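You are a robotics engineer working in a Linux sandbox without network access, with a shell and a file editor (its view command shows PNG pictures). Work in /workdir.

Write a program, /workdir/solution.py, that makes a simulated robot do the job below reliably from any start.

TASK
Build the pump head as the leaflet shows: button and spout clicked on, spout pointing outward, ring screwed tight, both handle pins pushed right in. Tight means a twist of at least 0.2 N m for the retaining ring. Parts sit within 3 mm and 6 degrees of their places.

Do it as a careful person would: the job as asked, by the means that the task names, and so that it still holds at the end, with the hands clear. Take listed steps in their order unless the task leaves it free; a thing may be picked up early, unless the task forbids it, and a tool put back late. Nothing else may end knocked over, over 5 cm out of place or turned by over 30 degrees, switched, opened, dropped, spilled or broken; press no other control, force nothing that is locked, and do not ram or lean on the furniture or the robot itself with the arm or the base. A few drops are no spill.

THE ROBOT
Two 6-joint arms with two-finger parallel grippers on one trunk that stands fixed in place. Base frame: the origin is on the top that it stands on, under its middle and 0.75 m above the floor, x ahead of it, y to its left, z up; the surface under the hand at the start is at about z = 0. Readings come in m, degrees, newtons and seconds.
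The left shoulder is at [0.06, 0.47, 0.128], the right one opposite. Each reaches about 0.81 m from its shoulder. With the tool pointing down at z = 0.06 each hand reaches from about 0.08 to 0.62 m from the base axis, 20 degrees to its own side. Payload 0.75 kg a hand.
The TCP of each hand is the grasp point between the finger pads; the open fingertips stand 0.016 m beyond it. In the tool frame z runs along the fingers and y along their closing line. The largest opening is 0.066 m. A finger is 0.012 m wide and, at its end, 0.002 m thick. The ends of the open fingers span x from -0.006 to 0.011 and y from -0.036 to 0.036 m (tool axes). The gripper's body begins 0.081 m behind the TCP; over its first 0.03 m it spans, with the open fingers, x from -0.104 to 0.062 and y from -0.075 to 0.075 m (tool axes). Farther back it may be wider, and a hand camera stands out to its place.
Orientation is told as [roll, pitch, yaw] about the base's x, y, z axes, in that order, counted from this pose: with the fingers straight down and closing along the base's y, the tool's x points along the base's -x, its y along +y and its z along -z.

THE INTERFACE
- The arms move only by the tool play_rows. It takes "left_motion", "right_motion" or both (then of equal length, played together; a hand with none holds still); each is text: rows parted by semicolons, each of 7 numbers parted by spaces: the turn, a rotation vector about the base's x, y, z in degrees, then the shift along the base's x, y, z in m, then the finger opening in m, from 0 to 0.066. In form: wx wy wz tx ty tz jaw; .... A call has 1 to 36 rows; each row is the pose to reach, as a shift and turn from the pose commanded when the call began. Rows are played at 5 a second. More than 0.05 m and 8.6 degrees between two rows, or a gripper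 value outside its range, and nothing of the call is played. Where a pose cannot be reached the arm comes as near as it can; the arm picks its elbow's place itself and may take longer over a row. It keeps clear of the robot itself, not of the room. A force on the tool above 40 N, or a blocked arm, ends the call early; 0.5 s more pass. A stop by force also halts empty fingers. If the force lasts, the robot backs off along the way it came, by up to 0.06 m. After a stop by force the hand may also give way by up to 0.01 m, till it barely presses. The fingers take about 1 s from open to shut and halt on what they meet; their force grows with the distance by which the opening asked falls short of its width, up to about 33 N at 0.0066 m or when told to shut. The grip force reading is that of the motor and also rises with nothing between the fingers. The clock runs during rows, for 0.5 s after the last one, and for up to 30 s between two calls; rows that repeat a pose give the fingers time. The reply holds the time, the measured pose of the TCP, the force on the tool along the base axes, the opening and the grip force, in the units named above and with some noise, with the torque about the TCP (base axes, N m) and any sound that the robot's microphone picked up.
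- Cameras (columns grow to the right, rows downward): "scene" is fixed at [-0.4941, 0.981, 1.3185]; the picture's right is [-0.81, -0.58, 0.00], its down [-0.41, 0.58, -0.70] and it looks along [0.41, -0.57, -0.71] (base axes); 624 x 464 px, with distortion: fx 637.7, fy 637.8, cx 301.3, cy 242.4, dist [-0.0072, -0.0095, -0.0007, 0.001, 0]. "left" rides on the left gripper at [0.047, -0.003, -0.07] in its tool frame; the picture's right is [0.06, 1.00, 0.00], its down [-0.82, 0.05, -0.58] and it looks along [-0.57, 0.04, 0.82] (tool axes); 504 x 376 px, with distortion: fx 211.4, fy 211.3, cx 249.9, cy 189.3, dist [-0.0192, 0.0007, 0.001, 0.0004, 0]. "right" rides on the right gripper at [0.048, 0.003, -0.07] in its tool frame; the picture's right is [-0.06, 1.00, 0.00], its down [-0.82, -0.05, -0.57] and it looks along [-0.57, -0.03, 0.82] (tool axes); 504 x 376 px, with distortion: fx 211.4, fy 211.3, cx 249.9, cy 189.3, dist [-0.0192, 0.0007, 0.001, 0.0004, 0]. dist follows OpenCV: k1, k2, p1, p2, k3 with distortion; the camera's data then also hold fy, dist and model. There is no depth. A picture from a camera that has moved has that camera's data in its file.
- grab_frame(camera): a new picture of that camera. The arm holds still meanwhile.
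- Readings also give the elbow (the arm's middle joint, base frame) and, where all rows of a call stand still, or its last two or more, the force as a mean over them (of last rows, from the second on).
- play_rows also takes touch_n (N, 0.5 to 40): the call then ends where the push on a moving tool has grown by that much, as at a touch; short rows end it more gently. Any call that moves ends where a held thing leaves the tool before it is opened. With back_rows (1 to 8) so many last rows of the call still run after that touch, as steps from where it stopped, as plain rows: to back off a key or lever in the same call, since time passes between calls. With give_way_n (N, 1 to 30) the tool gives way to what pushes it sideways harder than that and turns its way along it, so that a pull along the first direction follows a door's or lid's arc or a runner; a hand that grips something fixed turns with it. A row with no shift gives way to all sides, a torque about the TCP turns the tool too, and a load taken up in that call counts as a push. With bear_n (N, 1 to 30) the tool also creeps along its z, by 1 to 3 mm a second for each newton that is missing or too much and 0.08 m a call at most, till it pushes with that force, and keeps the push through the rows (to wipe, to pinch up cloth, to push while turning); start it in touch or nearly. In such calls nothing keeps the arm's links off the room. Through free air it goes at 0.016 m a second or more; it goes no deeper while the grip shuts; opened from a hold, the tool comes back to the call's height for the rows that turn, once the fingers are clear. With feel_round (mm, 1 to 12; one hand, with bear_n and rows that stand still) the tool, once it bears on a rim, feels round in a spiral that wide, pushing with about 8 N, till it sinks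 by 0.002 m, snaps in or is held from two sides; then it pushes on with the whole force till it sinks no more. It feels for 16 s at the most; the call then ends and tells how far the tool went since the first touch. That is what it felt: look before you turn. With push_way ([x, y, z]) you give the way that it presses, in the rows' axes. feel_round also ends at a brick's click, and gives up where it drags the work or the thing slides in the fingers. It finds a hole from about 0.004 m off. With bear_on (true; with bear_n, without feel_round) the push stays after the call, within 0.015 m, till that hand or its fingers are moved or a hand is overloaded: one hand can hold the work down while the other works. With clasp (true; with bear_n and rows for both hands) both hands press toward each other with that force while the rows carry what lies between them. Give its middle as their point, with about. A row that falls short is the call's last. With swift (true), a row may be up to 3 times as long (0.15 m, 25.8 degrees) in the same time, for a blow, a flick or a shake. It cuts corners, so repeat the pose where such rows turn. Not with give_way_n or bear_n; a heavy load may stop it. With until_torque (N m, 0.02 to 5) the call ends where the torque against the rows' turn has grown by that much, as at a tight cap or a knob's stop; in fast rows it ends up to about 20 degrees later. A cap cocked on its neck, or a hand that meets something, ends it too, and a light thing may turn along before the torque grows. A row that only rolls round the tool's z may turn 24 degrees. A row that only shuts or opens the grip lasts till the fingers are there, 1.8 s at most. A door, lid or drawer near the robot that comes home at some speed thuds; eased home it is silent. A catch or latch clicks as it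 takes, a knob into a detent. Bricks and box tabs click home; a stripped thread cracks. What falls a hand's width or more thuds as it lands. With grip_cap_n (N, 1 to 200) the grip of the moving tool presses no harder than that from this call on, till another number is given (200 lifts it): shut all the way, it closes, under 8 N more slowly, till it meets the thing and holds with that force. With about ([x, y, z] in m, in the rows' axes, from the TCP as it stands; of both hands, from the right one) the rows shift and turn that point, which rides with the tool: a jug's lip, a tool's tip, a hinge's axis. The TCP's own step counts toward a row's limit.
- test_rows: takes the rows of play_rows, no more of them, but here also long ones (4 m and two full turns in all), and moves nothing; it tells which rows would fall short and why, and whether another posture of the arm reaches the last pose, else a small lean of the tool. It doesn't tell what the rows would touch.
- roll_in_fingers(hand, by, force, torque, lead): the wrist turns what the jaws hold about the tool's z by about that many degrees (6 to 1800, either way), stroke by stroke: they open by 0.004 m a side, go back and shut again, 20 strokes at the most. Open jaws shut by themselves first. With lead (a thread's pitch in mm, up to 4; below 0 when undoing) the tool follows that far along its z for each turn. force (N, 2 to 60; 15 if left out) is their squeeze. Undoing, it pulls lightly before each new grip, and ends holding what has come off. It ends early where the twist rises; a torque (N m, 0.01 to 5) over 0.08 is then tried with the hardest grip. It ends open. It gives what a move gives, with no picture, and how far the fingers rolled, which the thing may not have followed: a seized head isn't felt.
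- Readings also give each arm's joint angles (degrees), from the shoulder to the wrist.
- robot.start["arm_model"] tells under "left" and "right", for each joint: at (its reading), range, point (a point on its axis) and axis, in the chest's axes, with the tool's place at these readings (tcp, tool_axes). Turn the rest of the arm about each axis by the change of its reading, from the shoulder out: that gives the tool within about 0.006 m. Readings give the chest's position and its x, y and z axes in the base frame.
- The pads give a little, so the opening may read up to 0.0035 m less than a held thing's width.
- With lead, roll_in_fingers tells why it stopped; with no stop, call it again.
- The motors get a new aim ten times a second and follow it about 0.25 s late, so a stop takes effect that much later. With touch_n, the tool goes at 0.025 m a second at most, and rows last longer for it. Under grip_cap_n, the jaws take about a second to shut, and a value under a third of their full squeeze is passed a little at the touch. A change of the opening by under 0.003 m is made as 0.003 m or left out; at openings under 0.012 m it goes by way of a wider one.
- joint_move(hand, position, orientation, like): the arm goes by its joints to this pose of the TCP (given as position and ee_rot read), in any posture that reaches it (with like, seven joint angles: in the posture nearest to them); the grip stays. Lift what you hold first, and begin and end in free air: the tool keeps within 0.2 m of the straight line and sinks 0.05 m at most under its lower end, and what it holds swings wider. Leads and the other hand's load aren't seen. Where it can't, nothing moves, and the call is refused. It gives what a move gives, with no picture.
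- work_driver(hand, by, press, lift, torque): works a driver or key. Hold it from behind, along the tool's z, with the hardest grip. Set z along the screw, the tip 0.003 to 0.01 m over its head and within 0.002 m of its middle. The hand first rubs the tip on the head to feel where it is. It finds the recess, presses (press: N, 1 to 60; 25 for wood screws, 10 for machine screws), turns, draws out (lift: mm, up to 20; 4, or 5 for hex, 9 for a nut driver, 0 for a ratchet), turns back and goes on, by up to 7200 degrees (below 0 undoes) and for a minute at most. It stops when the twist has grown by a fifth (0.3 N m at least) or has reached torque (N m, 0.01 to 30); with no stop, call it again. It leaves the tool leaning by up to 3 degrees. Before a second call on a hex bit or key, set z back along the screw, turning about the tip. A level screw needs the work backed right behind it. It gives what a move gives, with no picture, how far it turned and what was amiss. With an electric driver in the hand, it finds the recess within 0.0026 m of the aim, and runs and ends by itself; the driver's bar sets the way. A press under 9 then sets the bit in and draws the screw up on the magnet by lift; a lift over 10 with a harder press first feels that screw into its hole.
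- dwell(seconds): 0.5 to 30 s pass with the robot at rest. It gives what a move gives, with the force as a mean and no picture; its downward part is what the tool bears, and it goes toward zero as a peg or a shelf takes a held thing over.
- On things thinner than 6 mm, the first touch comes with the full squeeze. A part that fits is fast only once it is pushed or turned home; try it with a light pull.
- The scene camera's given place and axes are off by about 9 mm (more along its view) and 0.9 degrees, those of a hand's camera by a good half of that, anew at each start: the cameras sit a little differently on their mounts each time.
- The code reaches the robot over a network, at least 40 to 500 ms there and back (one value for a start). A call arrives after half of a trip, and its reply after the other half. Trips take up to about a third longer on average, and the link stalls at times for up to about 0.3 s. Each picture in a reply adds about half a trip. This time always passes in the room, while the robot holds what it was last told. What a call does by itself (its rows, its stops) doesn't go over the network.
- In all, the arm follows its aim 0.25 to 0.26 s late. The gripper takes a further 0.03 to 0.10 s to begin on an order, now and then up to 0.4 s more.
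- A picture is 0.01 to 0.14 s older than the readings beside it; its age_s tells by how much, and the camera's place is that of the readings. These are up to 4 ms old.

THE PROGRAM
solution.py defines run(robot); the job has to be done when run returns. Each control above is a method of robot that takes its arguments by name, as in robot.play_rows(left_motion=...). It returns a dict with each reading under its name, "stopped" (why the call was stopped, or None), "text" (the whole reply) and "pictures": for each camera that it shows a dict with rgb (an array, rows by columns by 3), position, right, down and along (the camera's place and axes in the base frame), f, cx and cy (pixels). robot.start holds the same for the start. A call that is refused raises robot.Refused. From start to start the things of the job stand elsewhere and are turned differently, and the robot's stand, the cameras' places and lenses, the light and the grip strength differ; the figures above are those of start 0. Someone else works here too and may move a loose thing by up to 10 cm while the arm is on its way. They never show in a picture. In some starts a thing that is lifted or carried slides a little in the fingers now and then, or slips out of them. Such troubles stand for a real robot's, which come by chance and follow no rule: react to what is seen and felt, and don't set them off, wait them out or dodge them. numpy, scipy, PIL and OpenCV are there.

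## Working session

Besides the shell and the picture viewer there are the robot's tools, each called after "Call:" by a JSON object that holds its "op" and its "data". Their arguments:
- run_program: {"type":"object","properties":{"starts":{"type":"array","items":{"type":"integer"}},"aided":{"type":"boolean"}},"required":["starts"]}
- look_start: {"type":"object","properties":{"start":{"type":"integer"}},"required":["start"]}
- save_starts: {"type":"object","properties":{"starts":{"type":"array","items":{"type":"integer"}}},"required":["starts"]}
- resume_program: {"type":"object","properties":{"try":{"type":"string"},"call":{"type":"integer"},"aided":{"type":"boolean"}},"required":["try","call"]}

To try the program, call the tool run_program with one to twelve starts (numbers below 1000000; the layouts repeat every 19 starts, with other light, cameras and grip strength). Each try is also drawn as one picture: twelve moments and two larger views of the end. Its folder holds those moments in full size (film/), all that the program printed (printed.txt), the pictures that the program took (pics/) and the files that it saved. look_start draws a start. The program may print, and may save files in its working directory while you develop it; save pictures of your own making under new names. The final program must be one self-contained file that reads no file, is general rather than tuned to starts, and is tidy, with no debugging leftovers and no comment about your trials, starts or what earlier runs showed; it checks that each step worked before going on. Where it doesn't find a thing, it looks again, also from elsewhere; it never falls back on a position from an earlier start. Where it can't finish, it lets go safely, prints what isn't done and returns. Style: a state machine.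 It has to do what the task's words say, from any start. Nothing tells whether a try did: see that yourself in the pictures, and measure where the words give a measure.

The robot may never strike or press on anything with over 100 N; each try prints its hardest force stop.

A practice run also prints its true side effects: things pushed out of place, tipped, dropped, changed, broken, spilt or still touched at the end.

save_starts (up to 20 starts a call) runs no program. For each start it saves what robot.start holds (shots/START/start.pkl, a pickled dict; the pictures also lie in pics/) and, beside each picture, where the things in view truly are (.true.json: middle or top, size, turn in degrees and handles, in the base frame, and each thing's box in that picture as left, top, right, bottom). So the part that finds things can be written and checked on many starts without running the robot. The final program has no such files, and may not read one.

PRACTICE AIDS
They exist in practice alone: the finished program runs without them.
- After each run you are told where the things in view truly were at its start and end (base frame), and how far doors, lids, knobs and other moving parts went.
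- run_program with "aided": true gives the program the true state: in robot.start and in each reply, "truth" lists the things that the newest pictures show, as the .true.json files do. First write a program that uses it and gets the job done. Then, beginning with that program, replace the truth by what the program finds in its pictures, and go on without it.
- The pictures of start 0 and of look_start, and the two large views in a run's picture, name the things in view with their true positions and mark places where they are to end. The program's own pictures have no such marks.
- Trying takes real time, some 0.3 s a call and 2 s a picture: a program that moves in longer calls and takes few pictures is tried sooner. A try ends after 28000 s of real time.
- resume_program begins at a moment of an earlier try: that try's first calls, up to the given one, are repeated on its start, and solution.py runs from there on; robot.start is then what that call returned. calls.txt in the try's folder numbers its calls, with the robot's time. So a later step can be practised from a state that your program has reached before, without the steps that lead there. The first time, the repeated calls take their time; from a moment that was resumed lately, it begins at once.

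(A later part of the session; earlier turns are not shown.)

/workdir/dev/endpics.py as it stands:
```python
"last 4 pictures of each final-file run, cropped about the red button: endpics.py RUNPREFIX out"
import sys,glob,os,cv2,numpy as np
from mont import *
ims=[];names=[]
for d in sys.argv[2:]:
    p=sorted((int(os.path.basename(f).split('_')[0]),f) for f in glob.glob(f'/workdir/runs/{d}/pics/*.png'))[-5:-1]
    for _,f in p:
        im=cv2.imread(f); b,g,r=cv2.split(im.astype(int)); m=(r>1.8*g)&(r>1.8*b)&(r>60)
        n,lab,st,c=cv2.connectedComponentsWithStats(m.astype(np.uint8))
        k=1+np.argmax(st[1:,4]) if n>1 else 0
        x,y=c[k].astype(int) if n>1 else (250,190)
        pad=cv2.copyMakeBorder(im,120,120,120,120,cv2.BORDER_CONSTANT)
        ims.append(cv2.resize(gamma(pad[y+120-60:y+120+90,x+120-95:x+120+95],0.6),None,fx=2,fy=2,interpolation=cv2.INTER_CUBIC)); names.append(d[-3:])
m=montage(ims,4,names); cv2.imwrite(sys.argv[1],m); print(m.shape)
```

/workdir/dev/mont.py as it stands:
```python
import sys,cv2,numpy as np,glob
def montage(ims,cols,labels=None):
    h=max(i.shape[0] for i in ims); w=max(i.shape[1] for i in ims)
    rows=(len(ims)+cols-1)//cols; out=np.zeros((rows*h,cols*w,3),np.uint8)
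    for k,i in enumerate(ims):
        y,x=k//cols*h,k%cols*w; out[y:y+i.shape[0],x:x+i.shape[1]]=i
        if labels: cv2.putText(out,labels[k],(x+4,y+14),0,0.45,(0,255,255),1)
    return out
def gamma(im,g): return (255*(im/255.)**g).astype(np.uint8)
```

Call:
{"op": "run_program", "data": {"starts": [168,169,170,172,174,178,180,184,185,186]}}

```text
start 168: the program ran to its end; ended at 1421 s after 691 calls; force stops 0; side effects: none; picture: runs/055_start168/film.png
truly, at the start (base frame, m): pump housing middle [0.21, 0.038, 0.027], turned 77.0 degrees; air valve middle [0.317, 0.199, 0.025], turned 90.0 degrees; pump spring middle [0.364, 0.07, 0.017], turned -65.0 degrees; pump bellows middle [0.432, 0.051, 0.023], turned 37.0 degrees; carrying handle middle [0.408, -0.064, 0.008], turned -100.0 degrees; handle pin middle [0.366, 0.246, 0.016], turned 93.0 degrees; handle pin middle [0.366, 0.171, 0.016], turned 93.0 degrees; pump button middle [0.227, -0.1, 0.009], turned 32.0 degrees; retaining ring middle [0.176, -0.315, 0.01], turned -124.0 degrees; pouring spout middle [0.3, 0.38, 0.007], turned -68.0 degrees; leaflet middle [0.612, 0.083, 0.133], turned -90.0 degrees
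truly, at the end (base frame, m): pump housing middle [0.249, 0.005, 0.027], turned 89.0 degrees; carrying handle middle [0.215, 0.005, 0.036], turned 89.0 degrees; handle pin middle [0.249, 0.053, 0.035], turned -88.0 degrees; handle pin middle [0.248, -0.043, 0.035], turned 92.0 degrees; pump button middle [0.249, 0.005, 0.067], turned 116.0 degrees; retaining ring middle [0.249, 0.005, 0.056], turned -13.0 degrees; pouring spout middle [0.334, 0.003, 0.037], turned 88.0 degrees
The pump head is built.

start 169: the program ran to its end; ended at 1347 s after 712 calls; force stops 0; side effects: none; picture: runs/055_start169/film.png
truly, at the start (base frame, m): pump housing middle [0.201, 0.095, 0.027], turned -134.0 degrees; air valve middle [0.446, 0.103, 0.017], turned 148.0 degrees; pump spring middle [0.392, 0.028, 0.017], turned 45.0 degrees; pump bellows middle [0.112, -0.174, 0.023], turned 4.0 degrees; carrying handle middle [0.377, -0.129, 0.008], turned -172.0 degrees; handle pin middle [0.316, 0.296, 0.016], turned 93.0 degrees; handle pin middle [0.316, 0.221, 0.016], turned 93.0 degrees; pump button middle [0.218, -0.093, 0.009], turned 32.0 degrees; retaining ring middle [0.199, -0.203, 0.01], turned -26.0 degrees; pouring spout middle [0.238, 0.342, 0.015], turned -32.0 degrees; leaflet middle [0.576, 0.043, 0.133], turned -88.0 degrees
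truly, at the end (base frame, m): pump housing middle [0.249, 0.004, 0.027], turned 91.0 degrees; carrying handle middle [0.215, 0.004, 0.036], turned 91.0 degrees; handle pin middle [0.247, 0.052, 0.035], turned -71.0 degrees; handle pin middle [0.249, -0.043, 0.035], turned 96.0 degrees; pump button middle [0.248, 0.004, 0.067], turned -94.0 degrees; retaining ring middle [0.248, 0.004, 0.056], turned -54.0 degrees; pouring spout middle [0.333, 0.006, 0.037], turned 92.0 degrees; bezel ring middle [0.319, 0.64, 0.006], turned -90.0 degrees
fetch: the ring is not where it was
The pump head is built.

start 170: the program ran to its end; ended at 1269 s after 741 calls; force stops 0; side effects: none; picture: runs/055_start170/film.png
truly, at the start (base frame, m): pump housing middle [0.401, 0.077, 0.027], turned 130.0 degrees; air valve middle [0.115, 0.245, 0.017], turned -129.0 degrees; pump spring middle [0.222, 0.127, 0.017], turned 162.0 degrees; pump bellows middle [0.215, -0.02, 0.023], turned -81.0 degrees; carrying handle middle [0.447, -0.12, 0.008], turned -90.0 degrees; handle pin middle [0.366, 0.296, 0.016], turned 93.0 degrees; handle pin middle [0.366, 0.221, 0.016], turned 93.0 degrees; pump button middle [0.334, -0.135, 0.009], turned 150.0 degrees; retaining ring middle [0.15, -0.142, 0.01], turned 52.0 degrees; pouring spout middle [0.296, 0.35, 0.028], turned -90.0 degrees; leaflet middle [0.62, 0.076, 0.133], turned -89.0 degrees
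truly, at the end (base frame, m): pump housing middle [0.269, 0.002, 0.027], turned 90.0 degrees; carrying handle middle [0.235, 0.002, 0.036], turned 90.0 degrees; handle pin middle [0.268, 0.05, 0.035], turned -85.0 degrees; pump button middle [0.268, 0.002, 0.067], turned -150.0 degrees; retaining ring middle [0.268, 0.002, 0.056], turned -81.0 degrees; pouring spout middle [0.353, 0.002, 0.037], turned 91.0 degrees
insert: the pin does not go in
The pump head is built.

start 172: the program ran to its end; ended at 1531 s after 701 calls; force stops 0; side effects: none; picture: runs/055_start172/film.png
truly, at the start (base frame, m): pump housing middle [0.363, 0.033, 0.027], turned 8.0 degrees; air valve middle [0.46, 0.136, 0.017], turned 148.0 degrees; pump spring middle [0.472, 0.187, 0.017], turned -45.0 degrees; pump bellows middle [0.179, -0.298, 0.023], turned -104.0 degrees; carrying handle middle [0.375, -0.138, 0.008], turned 86.0 degrees; handle pin middle [0.366, 0.296, 0.016], turned 93.0 degrees; handle pin middle [0.366, 0.221, 0.016], turned 93.0 degrees; pump button middle [0.155, -0.181, 0.009], turned -115.0 degrees; retaining ring middle [0.258, -0.139, 0.01], turned -103.0 degrees; pouring spout middle [0.291, 0.333, 0.015], turned -24.0 degrees; leaflet middle [0.624, 0.007, 0.133], turned -93.0 degrees
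truly, at the end (base frame, m): pump housing middle [0.245, -0.001, 0.027], turned 90.0 degrees; carrying handle middle [0.211, -0.001, 0.036], turned 90.0 degrees; handle pin middle [0.244, 0.046, 0.035], turned -87.0 degrees; handle pin middle [0.244, -0.049, 0.035], turned 95.0 degrees; pump button middle [0.245, -0.002, 0.067], turned -174.0 degrees; retaining ring middle [0.244, -0.001, 0.056], turned -13.0 degrees; pouring spout middle [0.329, -0.001, 0.037], turned 91.0 degrees; bezel ring middle [0.369, 0.64, 0.006], turned -90.0 degrees; push button middle [0.274, 0.686, 0.008], turned -90.0 degrees; bezel ring middle [0.369, 0.725, 0.006], turned -90.0 degrees
The pump head is built.

start 174: the program ran to its end; ended at 1378 s after 650 calls; force stops 0; side effects: none; picture: runs/055_start174/film.png
truly, at the start (base frame, m): pump housing middle [0.169, 0.063, 0.027], turned 122.0 degrees; air valve middle [0.341, 0.024, 0.017], turned -144.0 degrees; pump spring middle [0.37, 0.257, 0.017], turned -140.0 degrees; pump bellows middle [0.254, -0.103, 0.023], turned 100.0 degrees; carrying handle middle [0.379, -0.249, 0.008], turned -139.0 degrees; handle pin middle [0.266, 0.296, 0.016], turned 93.0 degrees; handle pin middle [0.266, 0.221, 0.016], turned 93.0 degrees; pump button middle [0.091, -0.08, 0.009], turned -75.0 degrees; retaining ring middle [0.122, -0.277, 0.01], turned 13.0 degrees; pouring spout middle [0.224, 0.348, 0.024], turned -101.0 degrees; leaflet middle [0.527, 0.06, 0.133], turned -89.0 degrees
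truly, at the end (base frame, m): pump housing middle [0.251, 0.003, 0.027], turned 90.0 degrees; carrying handle middle [0.217, 0.004, 0.036], turned 90.0 degrees; handle pin middle [0.25, 0.051, 0.035], turned -176.0 degrees; handle pin middle [0.25, -0.044, 0.035], turned 93.0 degrees; pump button middle [0.249, 0.003, 0.067], turned -93.0 degrees; retaining ring middle [0.25, 0.003, 0.056], turned 67.0 degrees; pouring spout middle [0.335, 0.002, 0.037], turned 88.0 degrees; bezel ring middle [0.269, 0.64, 0.006], turned -90.0 degrees; bezel ring middle [0.269, 0.725, 0.006], turned -90.0 degrees
The pump head is built.

start 178: the program ran to its end; ended at 1303 s after 702 calls; force stops 0; side effects: none; picture: runs/055_start178/film.png
truly, at the start (base frame, m): pump housing middle [0.102, -0.154, 0.027], turned 111.0 degrees; air valve middle [0.377, -0.177, 0.017], turned 158.0 degrees; pump spring middle [0.152, 0.081, 0.017], turned -98.0 degrees; pump bellows middle [0.308, -0.487, 0.023], turned -149.0 degrees; carrying handle middle [0.421, -0.294, 0.008], turned 85.0 degrees; handle pin middle [0.366, 0.046, 0.016], turned 93.0 degrees; handle pin middle [0.366, -0.029, 0.016], turned 93.0 degrees; pump button middle [0.303, -0.314, 0.009], turned 144.0 degrees; retaining ring middle [0.216, -0.47, 0.01], turned 77.0 degrees; pouring spout middle [0.328, 0.144, 0.012], turned 39.0 degrees; bezel ring middle [0.369, 0.475, 0.006], turned -90.0 degrees; bezel ring middle [0.369, 0.39, 0.006], turned -90.0 degrees; leaflet middle [0.623, 0.75, 0.133], turned -90.0 degrees
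truly, at the end (base frame, m): pump housing middle [0.316, -0.141, 0.027], turned -60.0 degrees; carrying handle middle [0.345, -0.124, 0.036], turned -60.0 degrees; handle pin middle [0.293, -0.099, 0.035], turned -55.0 degrees; handle pin middle [0.34, -0.182, 0.035], turned 125.0 degrees; pump button middle [0.316, -0.141, 0.067], turned -124.0 degrees; retaining ring middle [0.316, -0.14, 0.056], turned 96.0 degrees; pouring spout middle [0.242, -0.182, 0.037], turned -60.0 degrees; push button middle [0.274, 0.436, 0.008], turned -90.0 degrees; bezel ring middle [0.369, 0.475, 0.006], turned -90.0 degrees; bezel ring middle [0.369, 0.39, 0.006], turned -90.0 degrees
The pump head is built.

start 180: the program ran to its end; ended at 1697 s after 823 calls; force stops 0; side effects: none; picture: runs/055_start180/film.png
truly, at the start (base frame, m): pump housing middle [0.177, -0.059, 0.027], turned -173.0 degrees; air valve middle [0.357, -0.01, 0.017], turned 129.0 degrees; pump spring middle [0.131, 0.054, 0.017], turned -16.0 degrees; pump bellows middle [0.013, -0.114, 0.023], turned -140.0 degrees; carrying handle middle [0.081, 0.17, 0.008], turned -117.0 degrees; handle pin middle [0.084, -0.296, 0.016], turned -87.0 degrees; handle pin middle [0.084, -0.221, 0.016], turned -87.0 degrees; pump button middle [0.035, 0.29, 0.009], turned -173.0 degrees; retaining ring middle [0.183, 0.303, 0.01], turned 17.0 degrees; pouring spout middle [0.224, -0.313, 0.007], turned -91.0 degrees
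truly, at the end (base frame, m): pump housing middle [0.27, 0.006, 0.027], turned -91.0 degrees; carrying handle middle [0.304, 0.006, 0.036], turned -91.0 degrees; handle pin middle [0.269, -0.041, 0.035], turned 93.0 degrees; handle pin middle [0.272, 0.055, 0.035], turned -6.0 degrees; pump button middle [0.271, 0.006, 0.067], turned -93.0 degrees; retaining ring middle [0.271, 0.006, 0.056], turned 48.0 degrees; pouring spout middle [0.186, 0.008, 0.037], turned -91.0 degrees; push button middle [0.176, -0.686, 0.008], turned 90.0 degrees; bezel ring middle [0.081, -0.64, 0.006], turned 90.0 degrees; bezel ring middle [0.081, -0.725, 0.006], turned 90.0 degrees
relay: no grip brings the pin to its place
The pump head is built.

start 184: the program ran to its end; ended at 1246 s after 695 calls; force stops 1, the hardest at 47 N; side effects: none; picture: runs/055_start184/film.png
truly, at the start (base frame, m): pump housing middle [0.083, -0.153, 0.027], turned 137.0 degrees; air valve middle [0.159, 0.015, 0.017], turned -40.0 degrees; pump spring middle [0.308, -0.081, 0.017], turned -42.0 degrees; pump bellows middle [0.33, -0.503, 0.023], turned -11.0 degrees; carrying handle middle [0.305, -0.2, 0.008], turned -116.0 degrees; handle pin middle [0.316, 0.096, 0.016], turned 93.0 degrees; handle pin middle [0.316, 0.021, 0.016], turned 93.0 degrees; pump button middle [0.331, -0.378, 0.009], turned 91.0 degrees; retaining ring middle [0.159, -0.344, 0.01], turned -66.0 degrees; pouring spout middle [0.239, 0.228, 0.007], turned -34.0 degrees; bezel ring middle [0.319, 0.44, 0.006], turned -90.0 degrees; bezel ring middle [0.319, 0.525, 0.006], turned -90.0 degrees; push button middle [0.224, 0.486, 0.008], turned -90.0 degrees; leaflet middle [0.573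, 0.8, 0.133], turned -90.0 degrees; leaflet middle [0.573, -0.14, 0.133], turned -90.0 degrees
truly, at the end (base frame, m): pump housing middle [0.303, -0.101, 0.027], turned 89.0 degrees; carrying handle middle [0.269, -0.1, 0.036], turned 89.0 degrees; handle pin middle [0.301, -0.148, 0.035], turned 168.0 degrees; handle pin middle [0.303, -0.052, 0.035], turned -84.0 degrees; pump button middle [0.303, -0.101, 0.067], turned -20.0 degrees; retaining ring middle [0.303, -0.101, 0.056], turned 57.0 degrees; pouring spout middle [0.388, -0.102, 0.037], turned 88.0 degrees; bezel ring middle [0.319, 0.44, 0.006], turned -90.0 degrees; bezel ring middle [0.319, 0.525, 0.006], turned -90.0 degrees; push button middle [0.224, 0.486, 0.008], turned -90.0 degrees; leaflet middle [0.573, -0.14, 0.133], turned -90.0 degrees
fetch: the left arm was stopped: stopped in row 7 (left hand): the force on the tool passed its limit at 47 N (the readings are from after the stop); the commanded pose is now the measured one
The pump head is built.

start 185: the program ran to its end; ended at 1438 s after 660 calls; force stops 0; side effects: none; picture: runs/055_start185/film.png
truly, at the start (base frame, m): pump housing middle [0.309, 0.034, 0.027], turned 53.0 degrees; air valve middle [0.306, -0.115, 0.017], turned -114.0 degrees; pump spring middle [0.433, 0.001, 0.017], turned 103.0 degrees; pump bellows middle [0.108, -0.075, 0.023], turned -18.0 degrees; carrying handle middle [0.34, -0.248, 0.008], turned -61.0 degrees; handle pin middle [0.366, 0.246, 0.016], turned 93.0 degrees; handle pin middle [0.366, 0.171, 0.016], turned 93.0 degrees; pump button middle [0.165, -0.283, 0.009], turned -174.0 degrees; retaining ring middle [0.194, -0.388, 0.01], turned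 -14.0 degrees; pouring spout middle [0.197, 0.282, 0.007], turned -158.0 degrees; leaflet middle [0.619, 0.047, 0.133], turned -91.0 degrees
truly, at the end (base frame, m): pump housing middle [0.273, -0.001, 0.027], turned 90.0 degrees; carrying handle middle [0.24, 0.0, 0.036], turned 90.0 degrees; handle pin middle [0.273, 0.047, 0.035], turned -86.0 degrees; handle pin middle [0.272, -0.048, 0.035], turned 96.0 degrees; pump button middle [0.272, -0.001, 0.067], turned 12.0 degrees; retaining ring middle [0.273, -0.001, 0.056], turned 119.0 degrees; pouring spout middle [0.358, -0.002, 0.037], turned 88.0 degrees; bezel ring middle [0.369, 0.59, 0.006], turned -90.0 degrees; push button middle [0.274, 0.636, 0.008], turned -90.0 degrees; bezel ring middle [0.369, 0.675, 0.006], turned -90.0 degrees
The pump head is built.

start 186: the program ran to its end; ended at 1427 s after 738 calls; force stops 0; side effects: none; picture: runs/055_start186/film.png
truly, at the start (base frame, m): pump housing middle [0.338, 0.028, 0.027], turned -40.0 degrees; air valve middle [0.362, 0.158, 0.009], turned 134.0 degrees; pump spring middle [0.08, 0.149, 0.017], turned -105.0 degrees; pump bellows middle [0.136, 0.026, 0.023], turned 0.0 degrees; carrying handle middle [0.296, -0.166, 0.008], turned -165.0 degrees; handle pin middle [0.316, 0.246, 0.016], turned 93.0 degrees; handle pin middle [0.316, 0.171, 0.016], turned 93.0 degrees; pump button middle [0.145, -0.159, 0.009], turned 37.0 degrees; retaining ring middle [0.242, -0.381, 0.01], turned 129.0 degrees; pouring spout middle [0.221, 0.29, 0.015], turned -104.0 degrees; leaflet middle [0.563, 0.02, 0.133], turned -95.0 degrees
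truly, at the end (base frame, m): pump housing middle [0.273, -0.001, 0.027], turned 90.0 degrees; carrying handle middle [0.24, 0.0, 0.036], turned 90.0 degrees; handle pin middle [0.273, 0.048, 0.035], turned -85.0 degrees; handle pin middle [0.273, -0.048, 0.035], turned 94.0 degrees; pump button middle [0.273, 0.0, 0.067], turned 73.0 degrees; retaining ring middle [0.273, -0.001, 0.056], turned -28.0 degrees; pouring spout middle [0.358, -0.001, 0.037], turned 89.0 degrees; bezel ring middle [0.319, 0.59, 0.006], turned -90.0 degrees; push button middle [0.224, 0.636, 0.008], turned -90.0 degrees; bezel ring middle [0.319, 0.675, 0.006], turned -90.0 degrees
arrange: the housing is not where it was
The pump head is built.
```

```bash
cd /workdir; cmp solution.py /tmp/final_055.py && echo "solution.py is the tested final"; cd dev; export OMP_NUM_THREADS=1 OPENBLAS_NUM_THREADS=1 PYTHONPATH=.:$PYTHONPATH; sed -i 's/\[-4:\]/[-5:-1]/' endpics.py; python3 endpics.py ../v/e1.png 055_start168 055_start169 055_start170 055_start172 055_start174; python3 endpics.py ../v/e2.png 055_start178 055_start180 055_start184 055_start185 055_start186; for s in 169 170 180 184 186; do echo $s $(grep -v "play_rows\|grab_frame" ../runs/055_start$s/calls.txt | tail -n +3 | tr '\n' ';'); done
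```

```text
solution.py is the tested final
(1500, 1520, 3)
(1500, 1520, 3)
169 236 452.2 s joint_move;237 453.1 s joint_move;
170 564 963.6 s joint_move;565 964.4 s joint_move;
180 658 1334.5 s joint_move;659 1335.6 s joint_move;
184 369 673.0 s joint_move;370 673.8 s joint_move;
186 648 1215.6 s joint_move;652 1221.6 s joint_move;
```

View /workdir/v/e1.png

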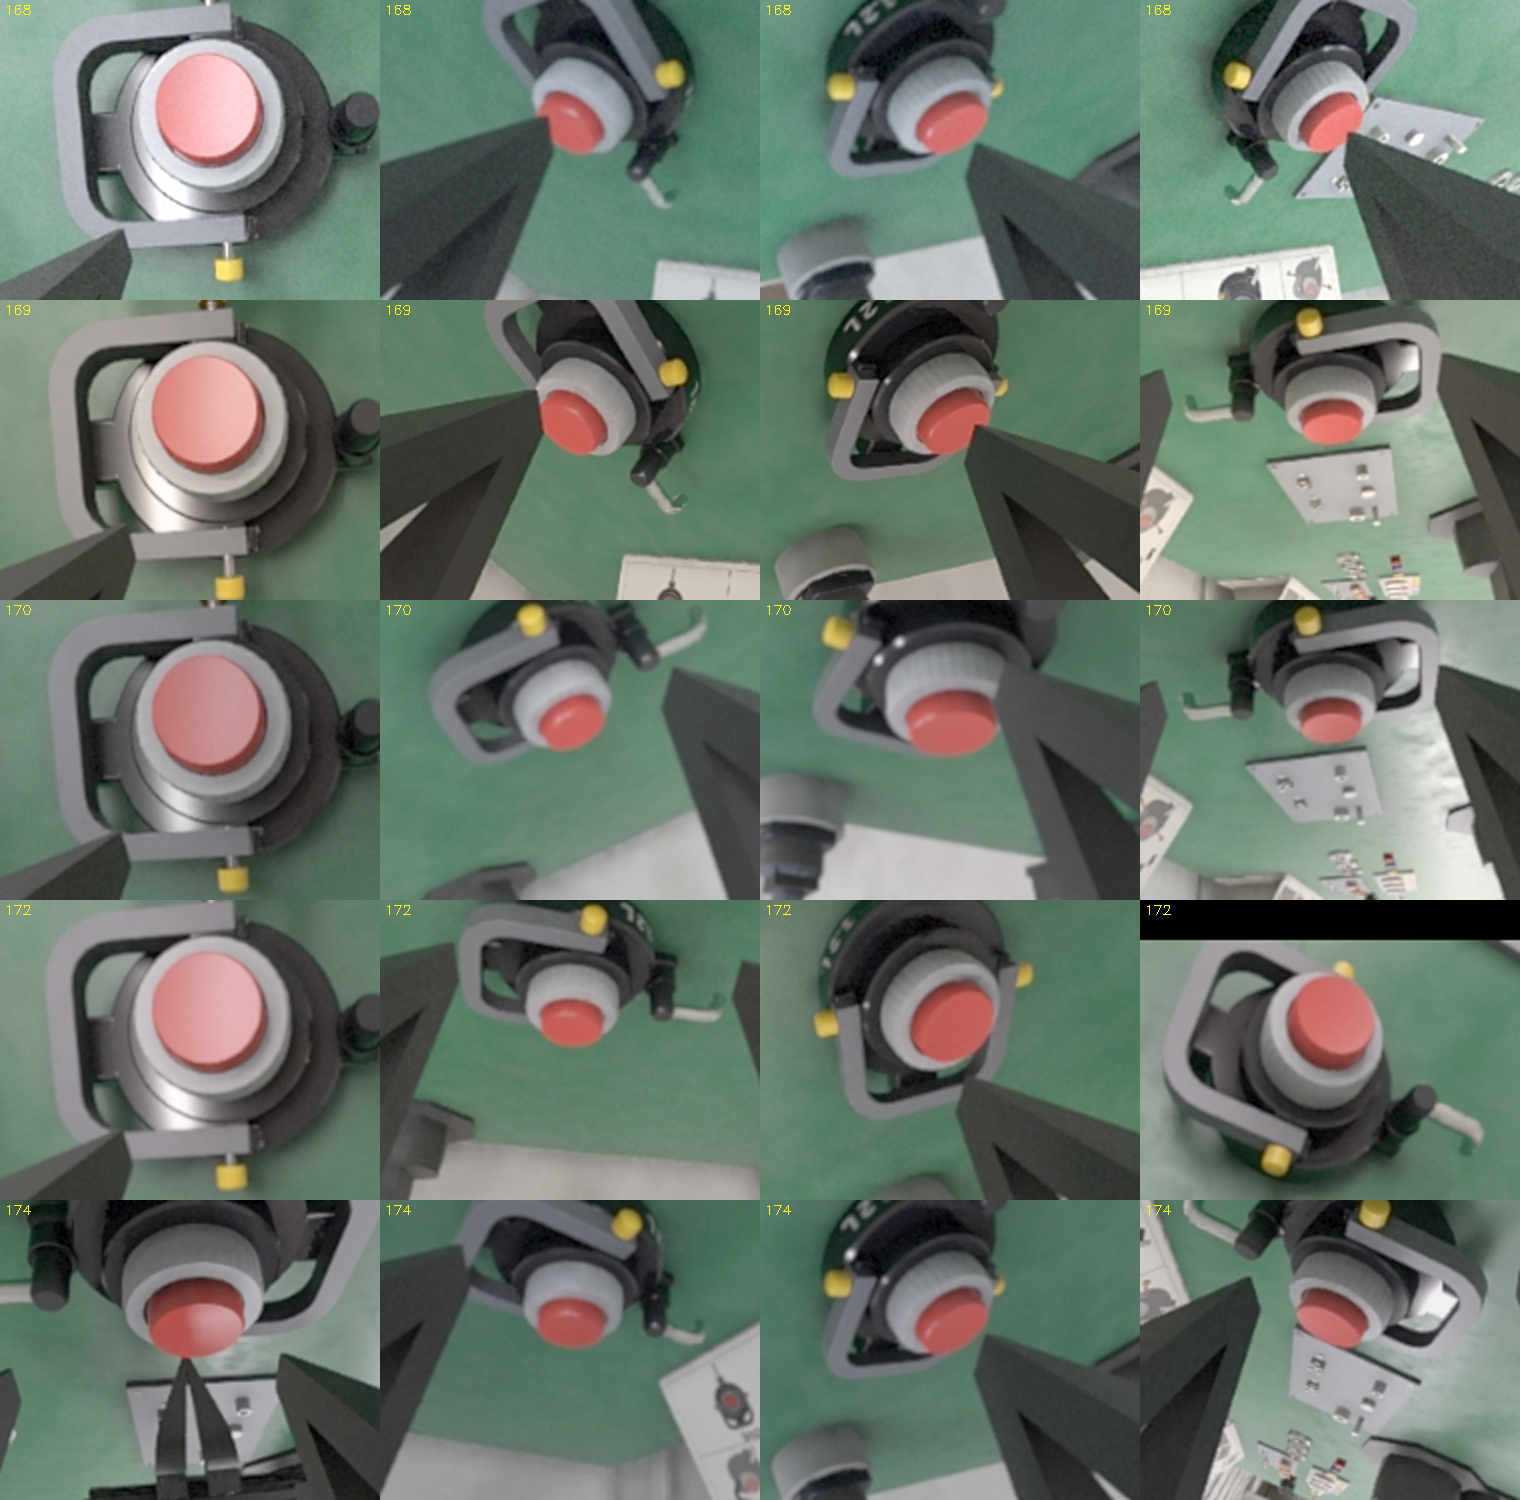

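View /workdir/v/e2.png

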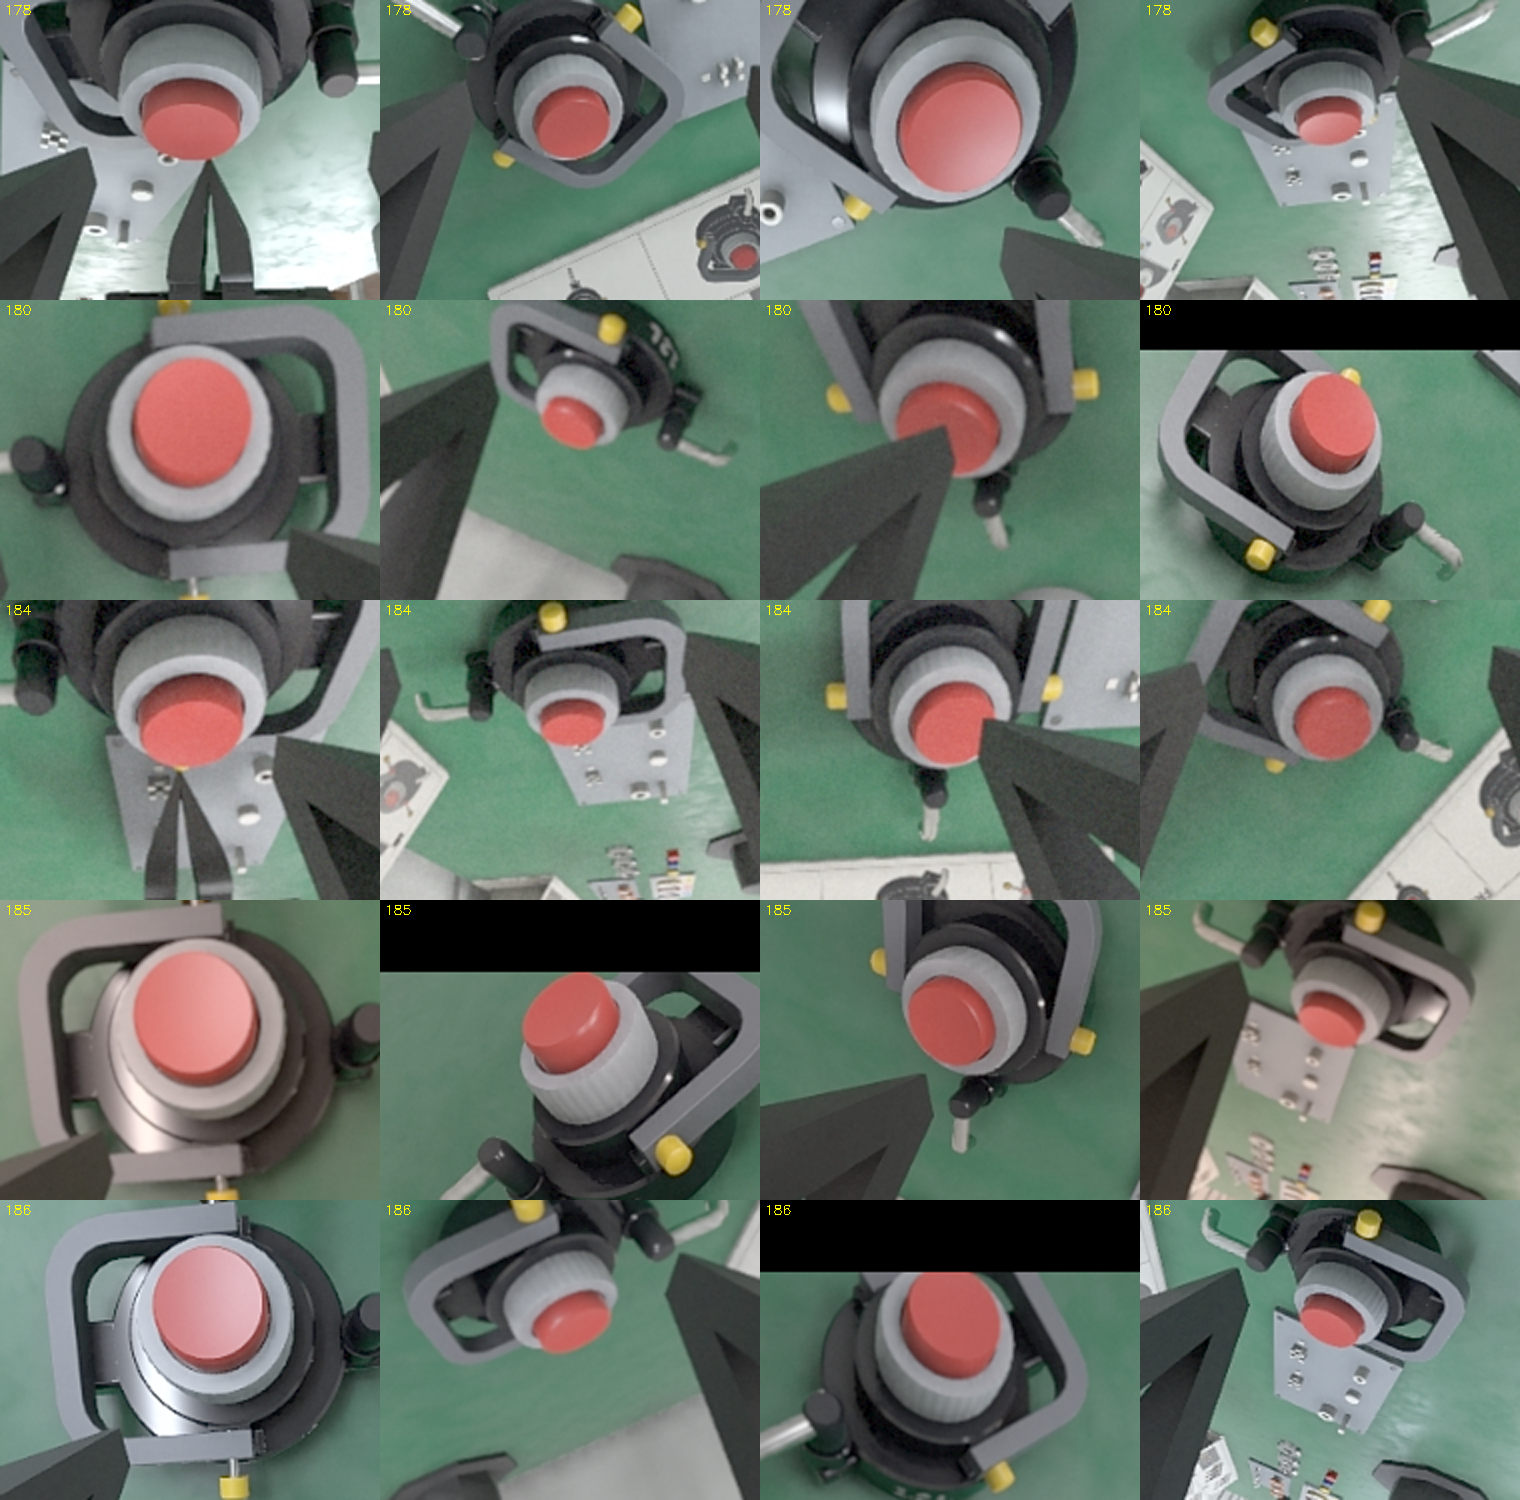

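```bash
cd /workdir; cmp solution.py /tmp/final_055.py && echo same; wc -l solution.py; ls; ls -d */055* 055* 2>/dev/null | head -20; cat dev/fq.py
```

```text
same
2528 solution.py
build.py
dev
pics
runs
shots
show_all.py
solution.py
src
start0
v
runs/055_start168
runs/055_start169
runs/055_start170
runs/055_start172
runs/055_start174
runs/055_start178
runs/055_start180
runs/055_start184
runs/055_start185
runs/055_start186
"final-run pictures by call numbers, cropped: fq.py RUN a b [camera] [step] [x0 y0 x1 y1]"
import sys,glob,os,cv2,numpy as np
from mont import *
run,a,b=sys.argv[1],int(sys.argv[2]),int(sys.argv[3]); cam=sys.argv[4] if len(sys.argv)>4 else ''; step=int(sys.argv[5]) if len(sys.argv)>5 else 1
box=list(map(int,sys.argv[6:10])) or [0,0,504,376]
g=[int(l.split()[0]) for l in open(f'/workdir/runs/{run}/calls.txt') if 'grab' in l]
p=sorted((int(os.path.basename(f).split('_')[0]),f) for f in glob.glob(f'/workdir/runs/{run}/pics/*.png'))[3:]
sel=[(n,f) for n,(_,f) in zip(g,p) if a<=n<=b and cam.strip('-') in os.path.basename(f)][::step]
z=max(1,round(380/(box[2]-box[0])))
ims=[cv2.resize(gamma(cv2.imread(f),0.7)[box[1]:box[3],box[0]:box[2]],None,fx=z,fy=z,interpolation=cv2.INTER_CUBIC) for n,f in sel]
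m=montage(ims,min(len(ims),1600//ims[0].shape[1]),[f'{n} {os.path.basename(f)}' for n,f in sel]); cv2.imwrite('/workdir/v/fp.png',m); print(len(ims),m.shape)
```

```bash
cd /workdir; ls runs/055_start184; sed -n 345,385p runs/055_start184/calls.txt | cut -c1-220; echo; cat runs/055_start184/printed.txt | cut -c1-200 | head -60; echo ----169; cat runs/055_start169/printed.txt | cut -c1-200| head -40; echo ----186; cat runs/055_start186/printed.txt | cut -c1-200| head -40; echo ---170;  cat runs/055_start170/printed.txt | cut -c1-200| head -40; echo ---180;  cat runs/055_start180/printed.txt | cut -c1-200| head -40
```

```text
calls.txt
film
film.png
pics
printed.txt
solution.py
345 622.8 s play_rows
346 624.2 s play_rows
347 626.4 s play_rows
348 629.7 s play_rows
349 632.9 s play_rows
350 633.0 s grab_frame
351 636.6 s play_rows
352 639.9 s play_rows
353 640.0 s grab_frame
354 646.1 s play_rows
355 648.8 s play_rows
356 651.4 s play_rows
357 654.7 s play_rows
358 657.7 s play_rows
359 657.8 s grab_frame
360 660.1 s play_rows
361 660.3 s grab_frame
362 662.2 s play_rows
363 663.9 s play_rows
364 665.5 s play_rows
365 667.4 s play_rows
366 668.6 s play_rows
367 670.2 s play_rows
368 672.0 s play_rows
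369 673.0 s joint_move
370 673.8 s joint_move
371 678.7 s play_rows
372 681.7 s play_rows
373 681.9 s grab_frame
374 683.9 s play_rows
375 684.0 s grab_frame
376 686.2 s play_rows
377 688.2 s play_rows
378 689.7 s play_rows
379 691.9 s play_rows
380 692.0 s grab_frame
381 695.5 s play_rows
382 698.1 s play_rows
383 700.7 s play_rows
384 700.8 s grab_frame
385 703.8 s play_rows

fetch: the left arm was stopped: stopped in row 7 (left hand): the force on the tool passed its limit at 47 N (the readings are from after the stop); the commanded pose is now the measured one
The pump head is built.
----169
fetch: the ring is not where it was
The pump head is built.
----186
arrange: the housing is not where it was
The pump head is built.
---170
insert: the pin does not go in
The pump head is built.
---180
relay: no grip brings the pin to its place
The pump head is built.
```

```bash
cd /workdir/dev; export OMP_NUM_THREADS=1 OPENBLAS_NUM_THREADS=1 PYTHONPATH=.:$PYTHONPATH; python3 fq.py 055_start184 350 385 - 1; cp ../v/fp.png ../v/fp184.png; python3 fq.py 055_start169 215 250 - 1; cp ../v/fp.png ../v/fp169.png; python3 fq.py 055_start186 632 660 - 1; cp ../v/fp.png ../v/fp186.png
```

```text
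8 (1128, 1512, 3)
10 (1504, 1512, 3)
4 (752, 1512, 3)
```

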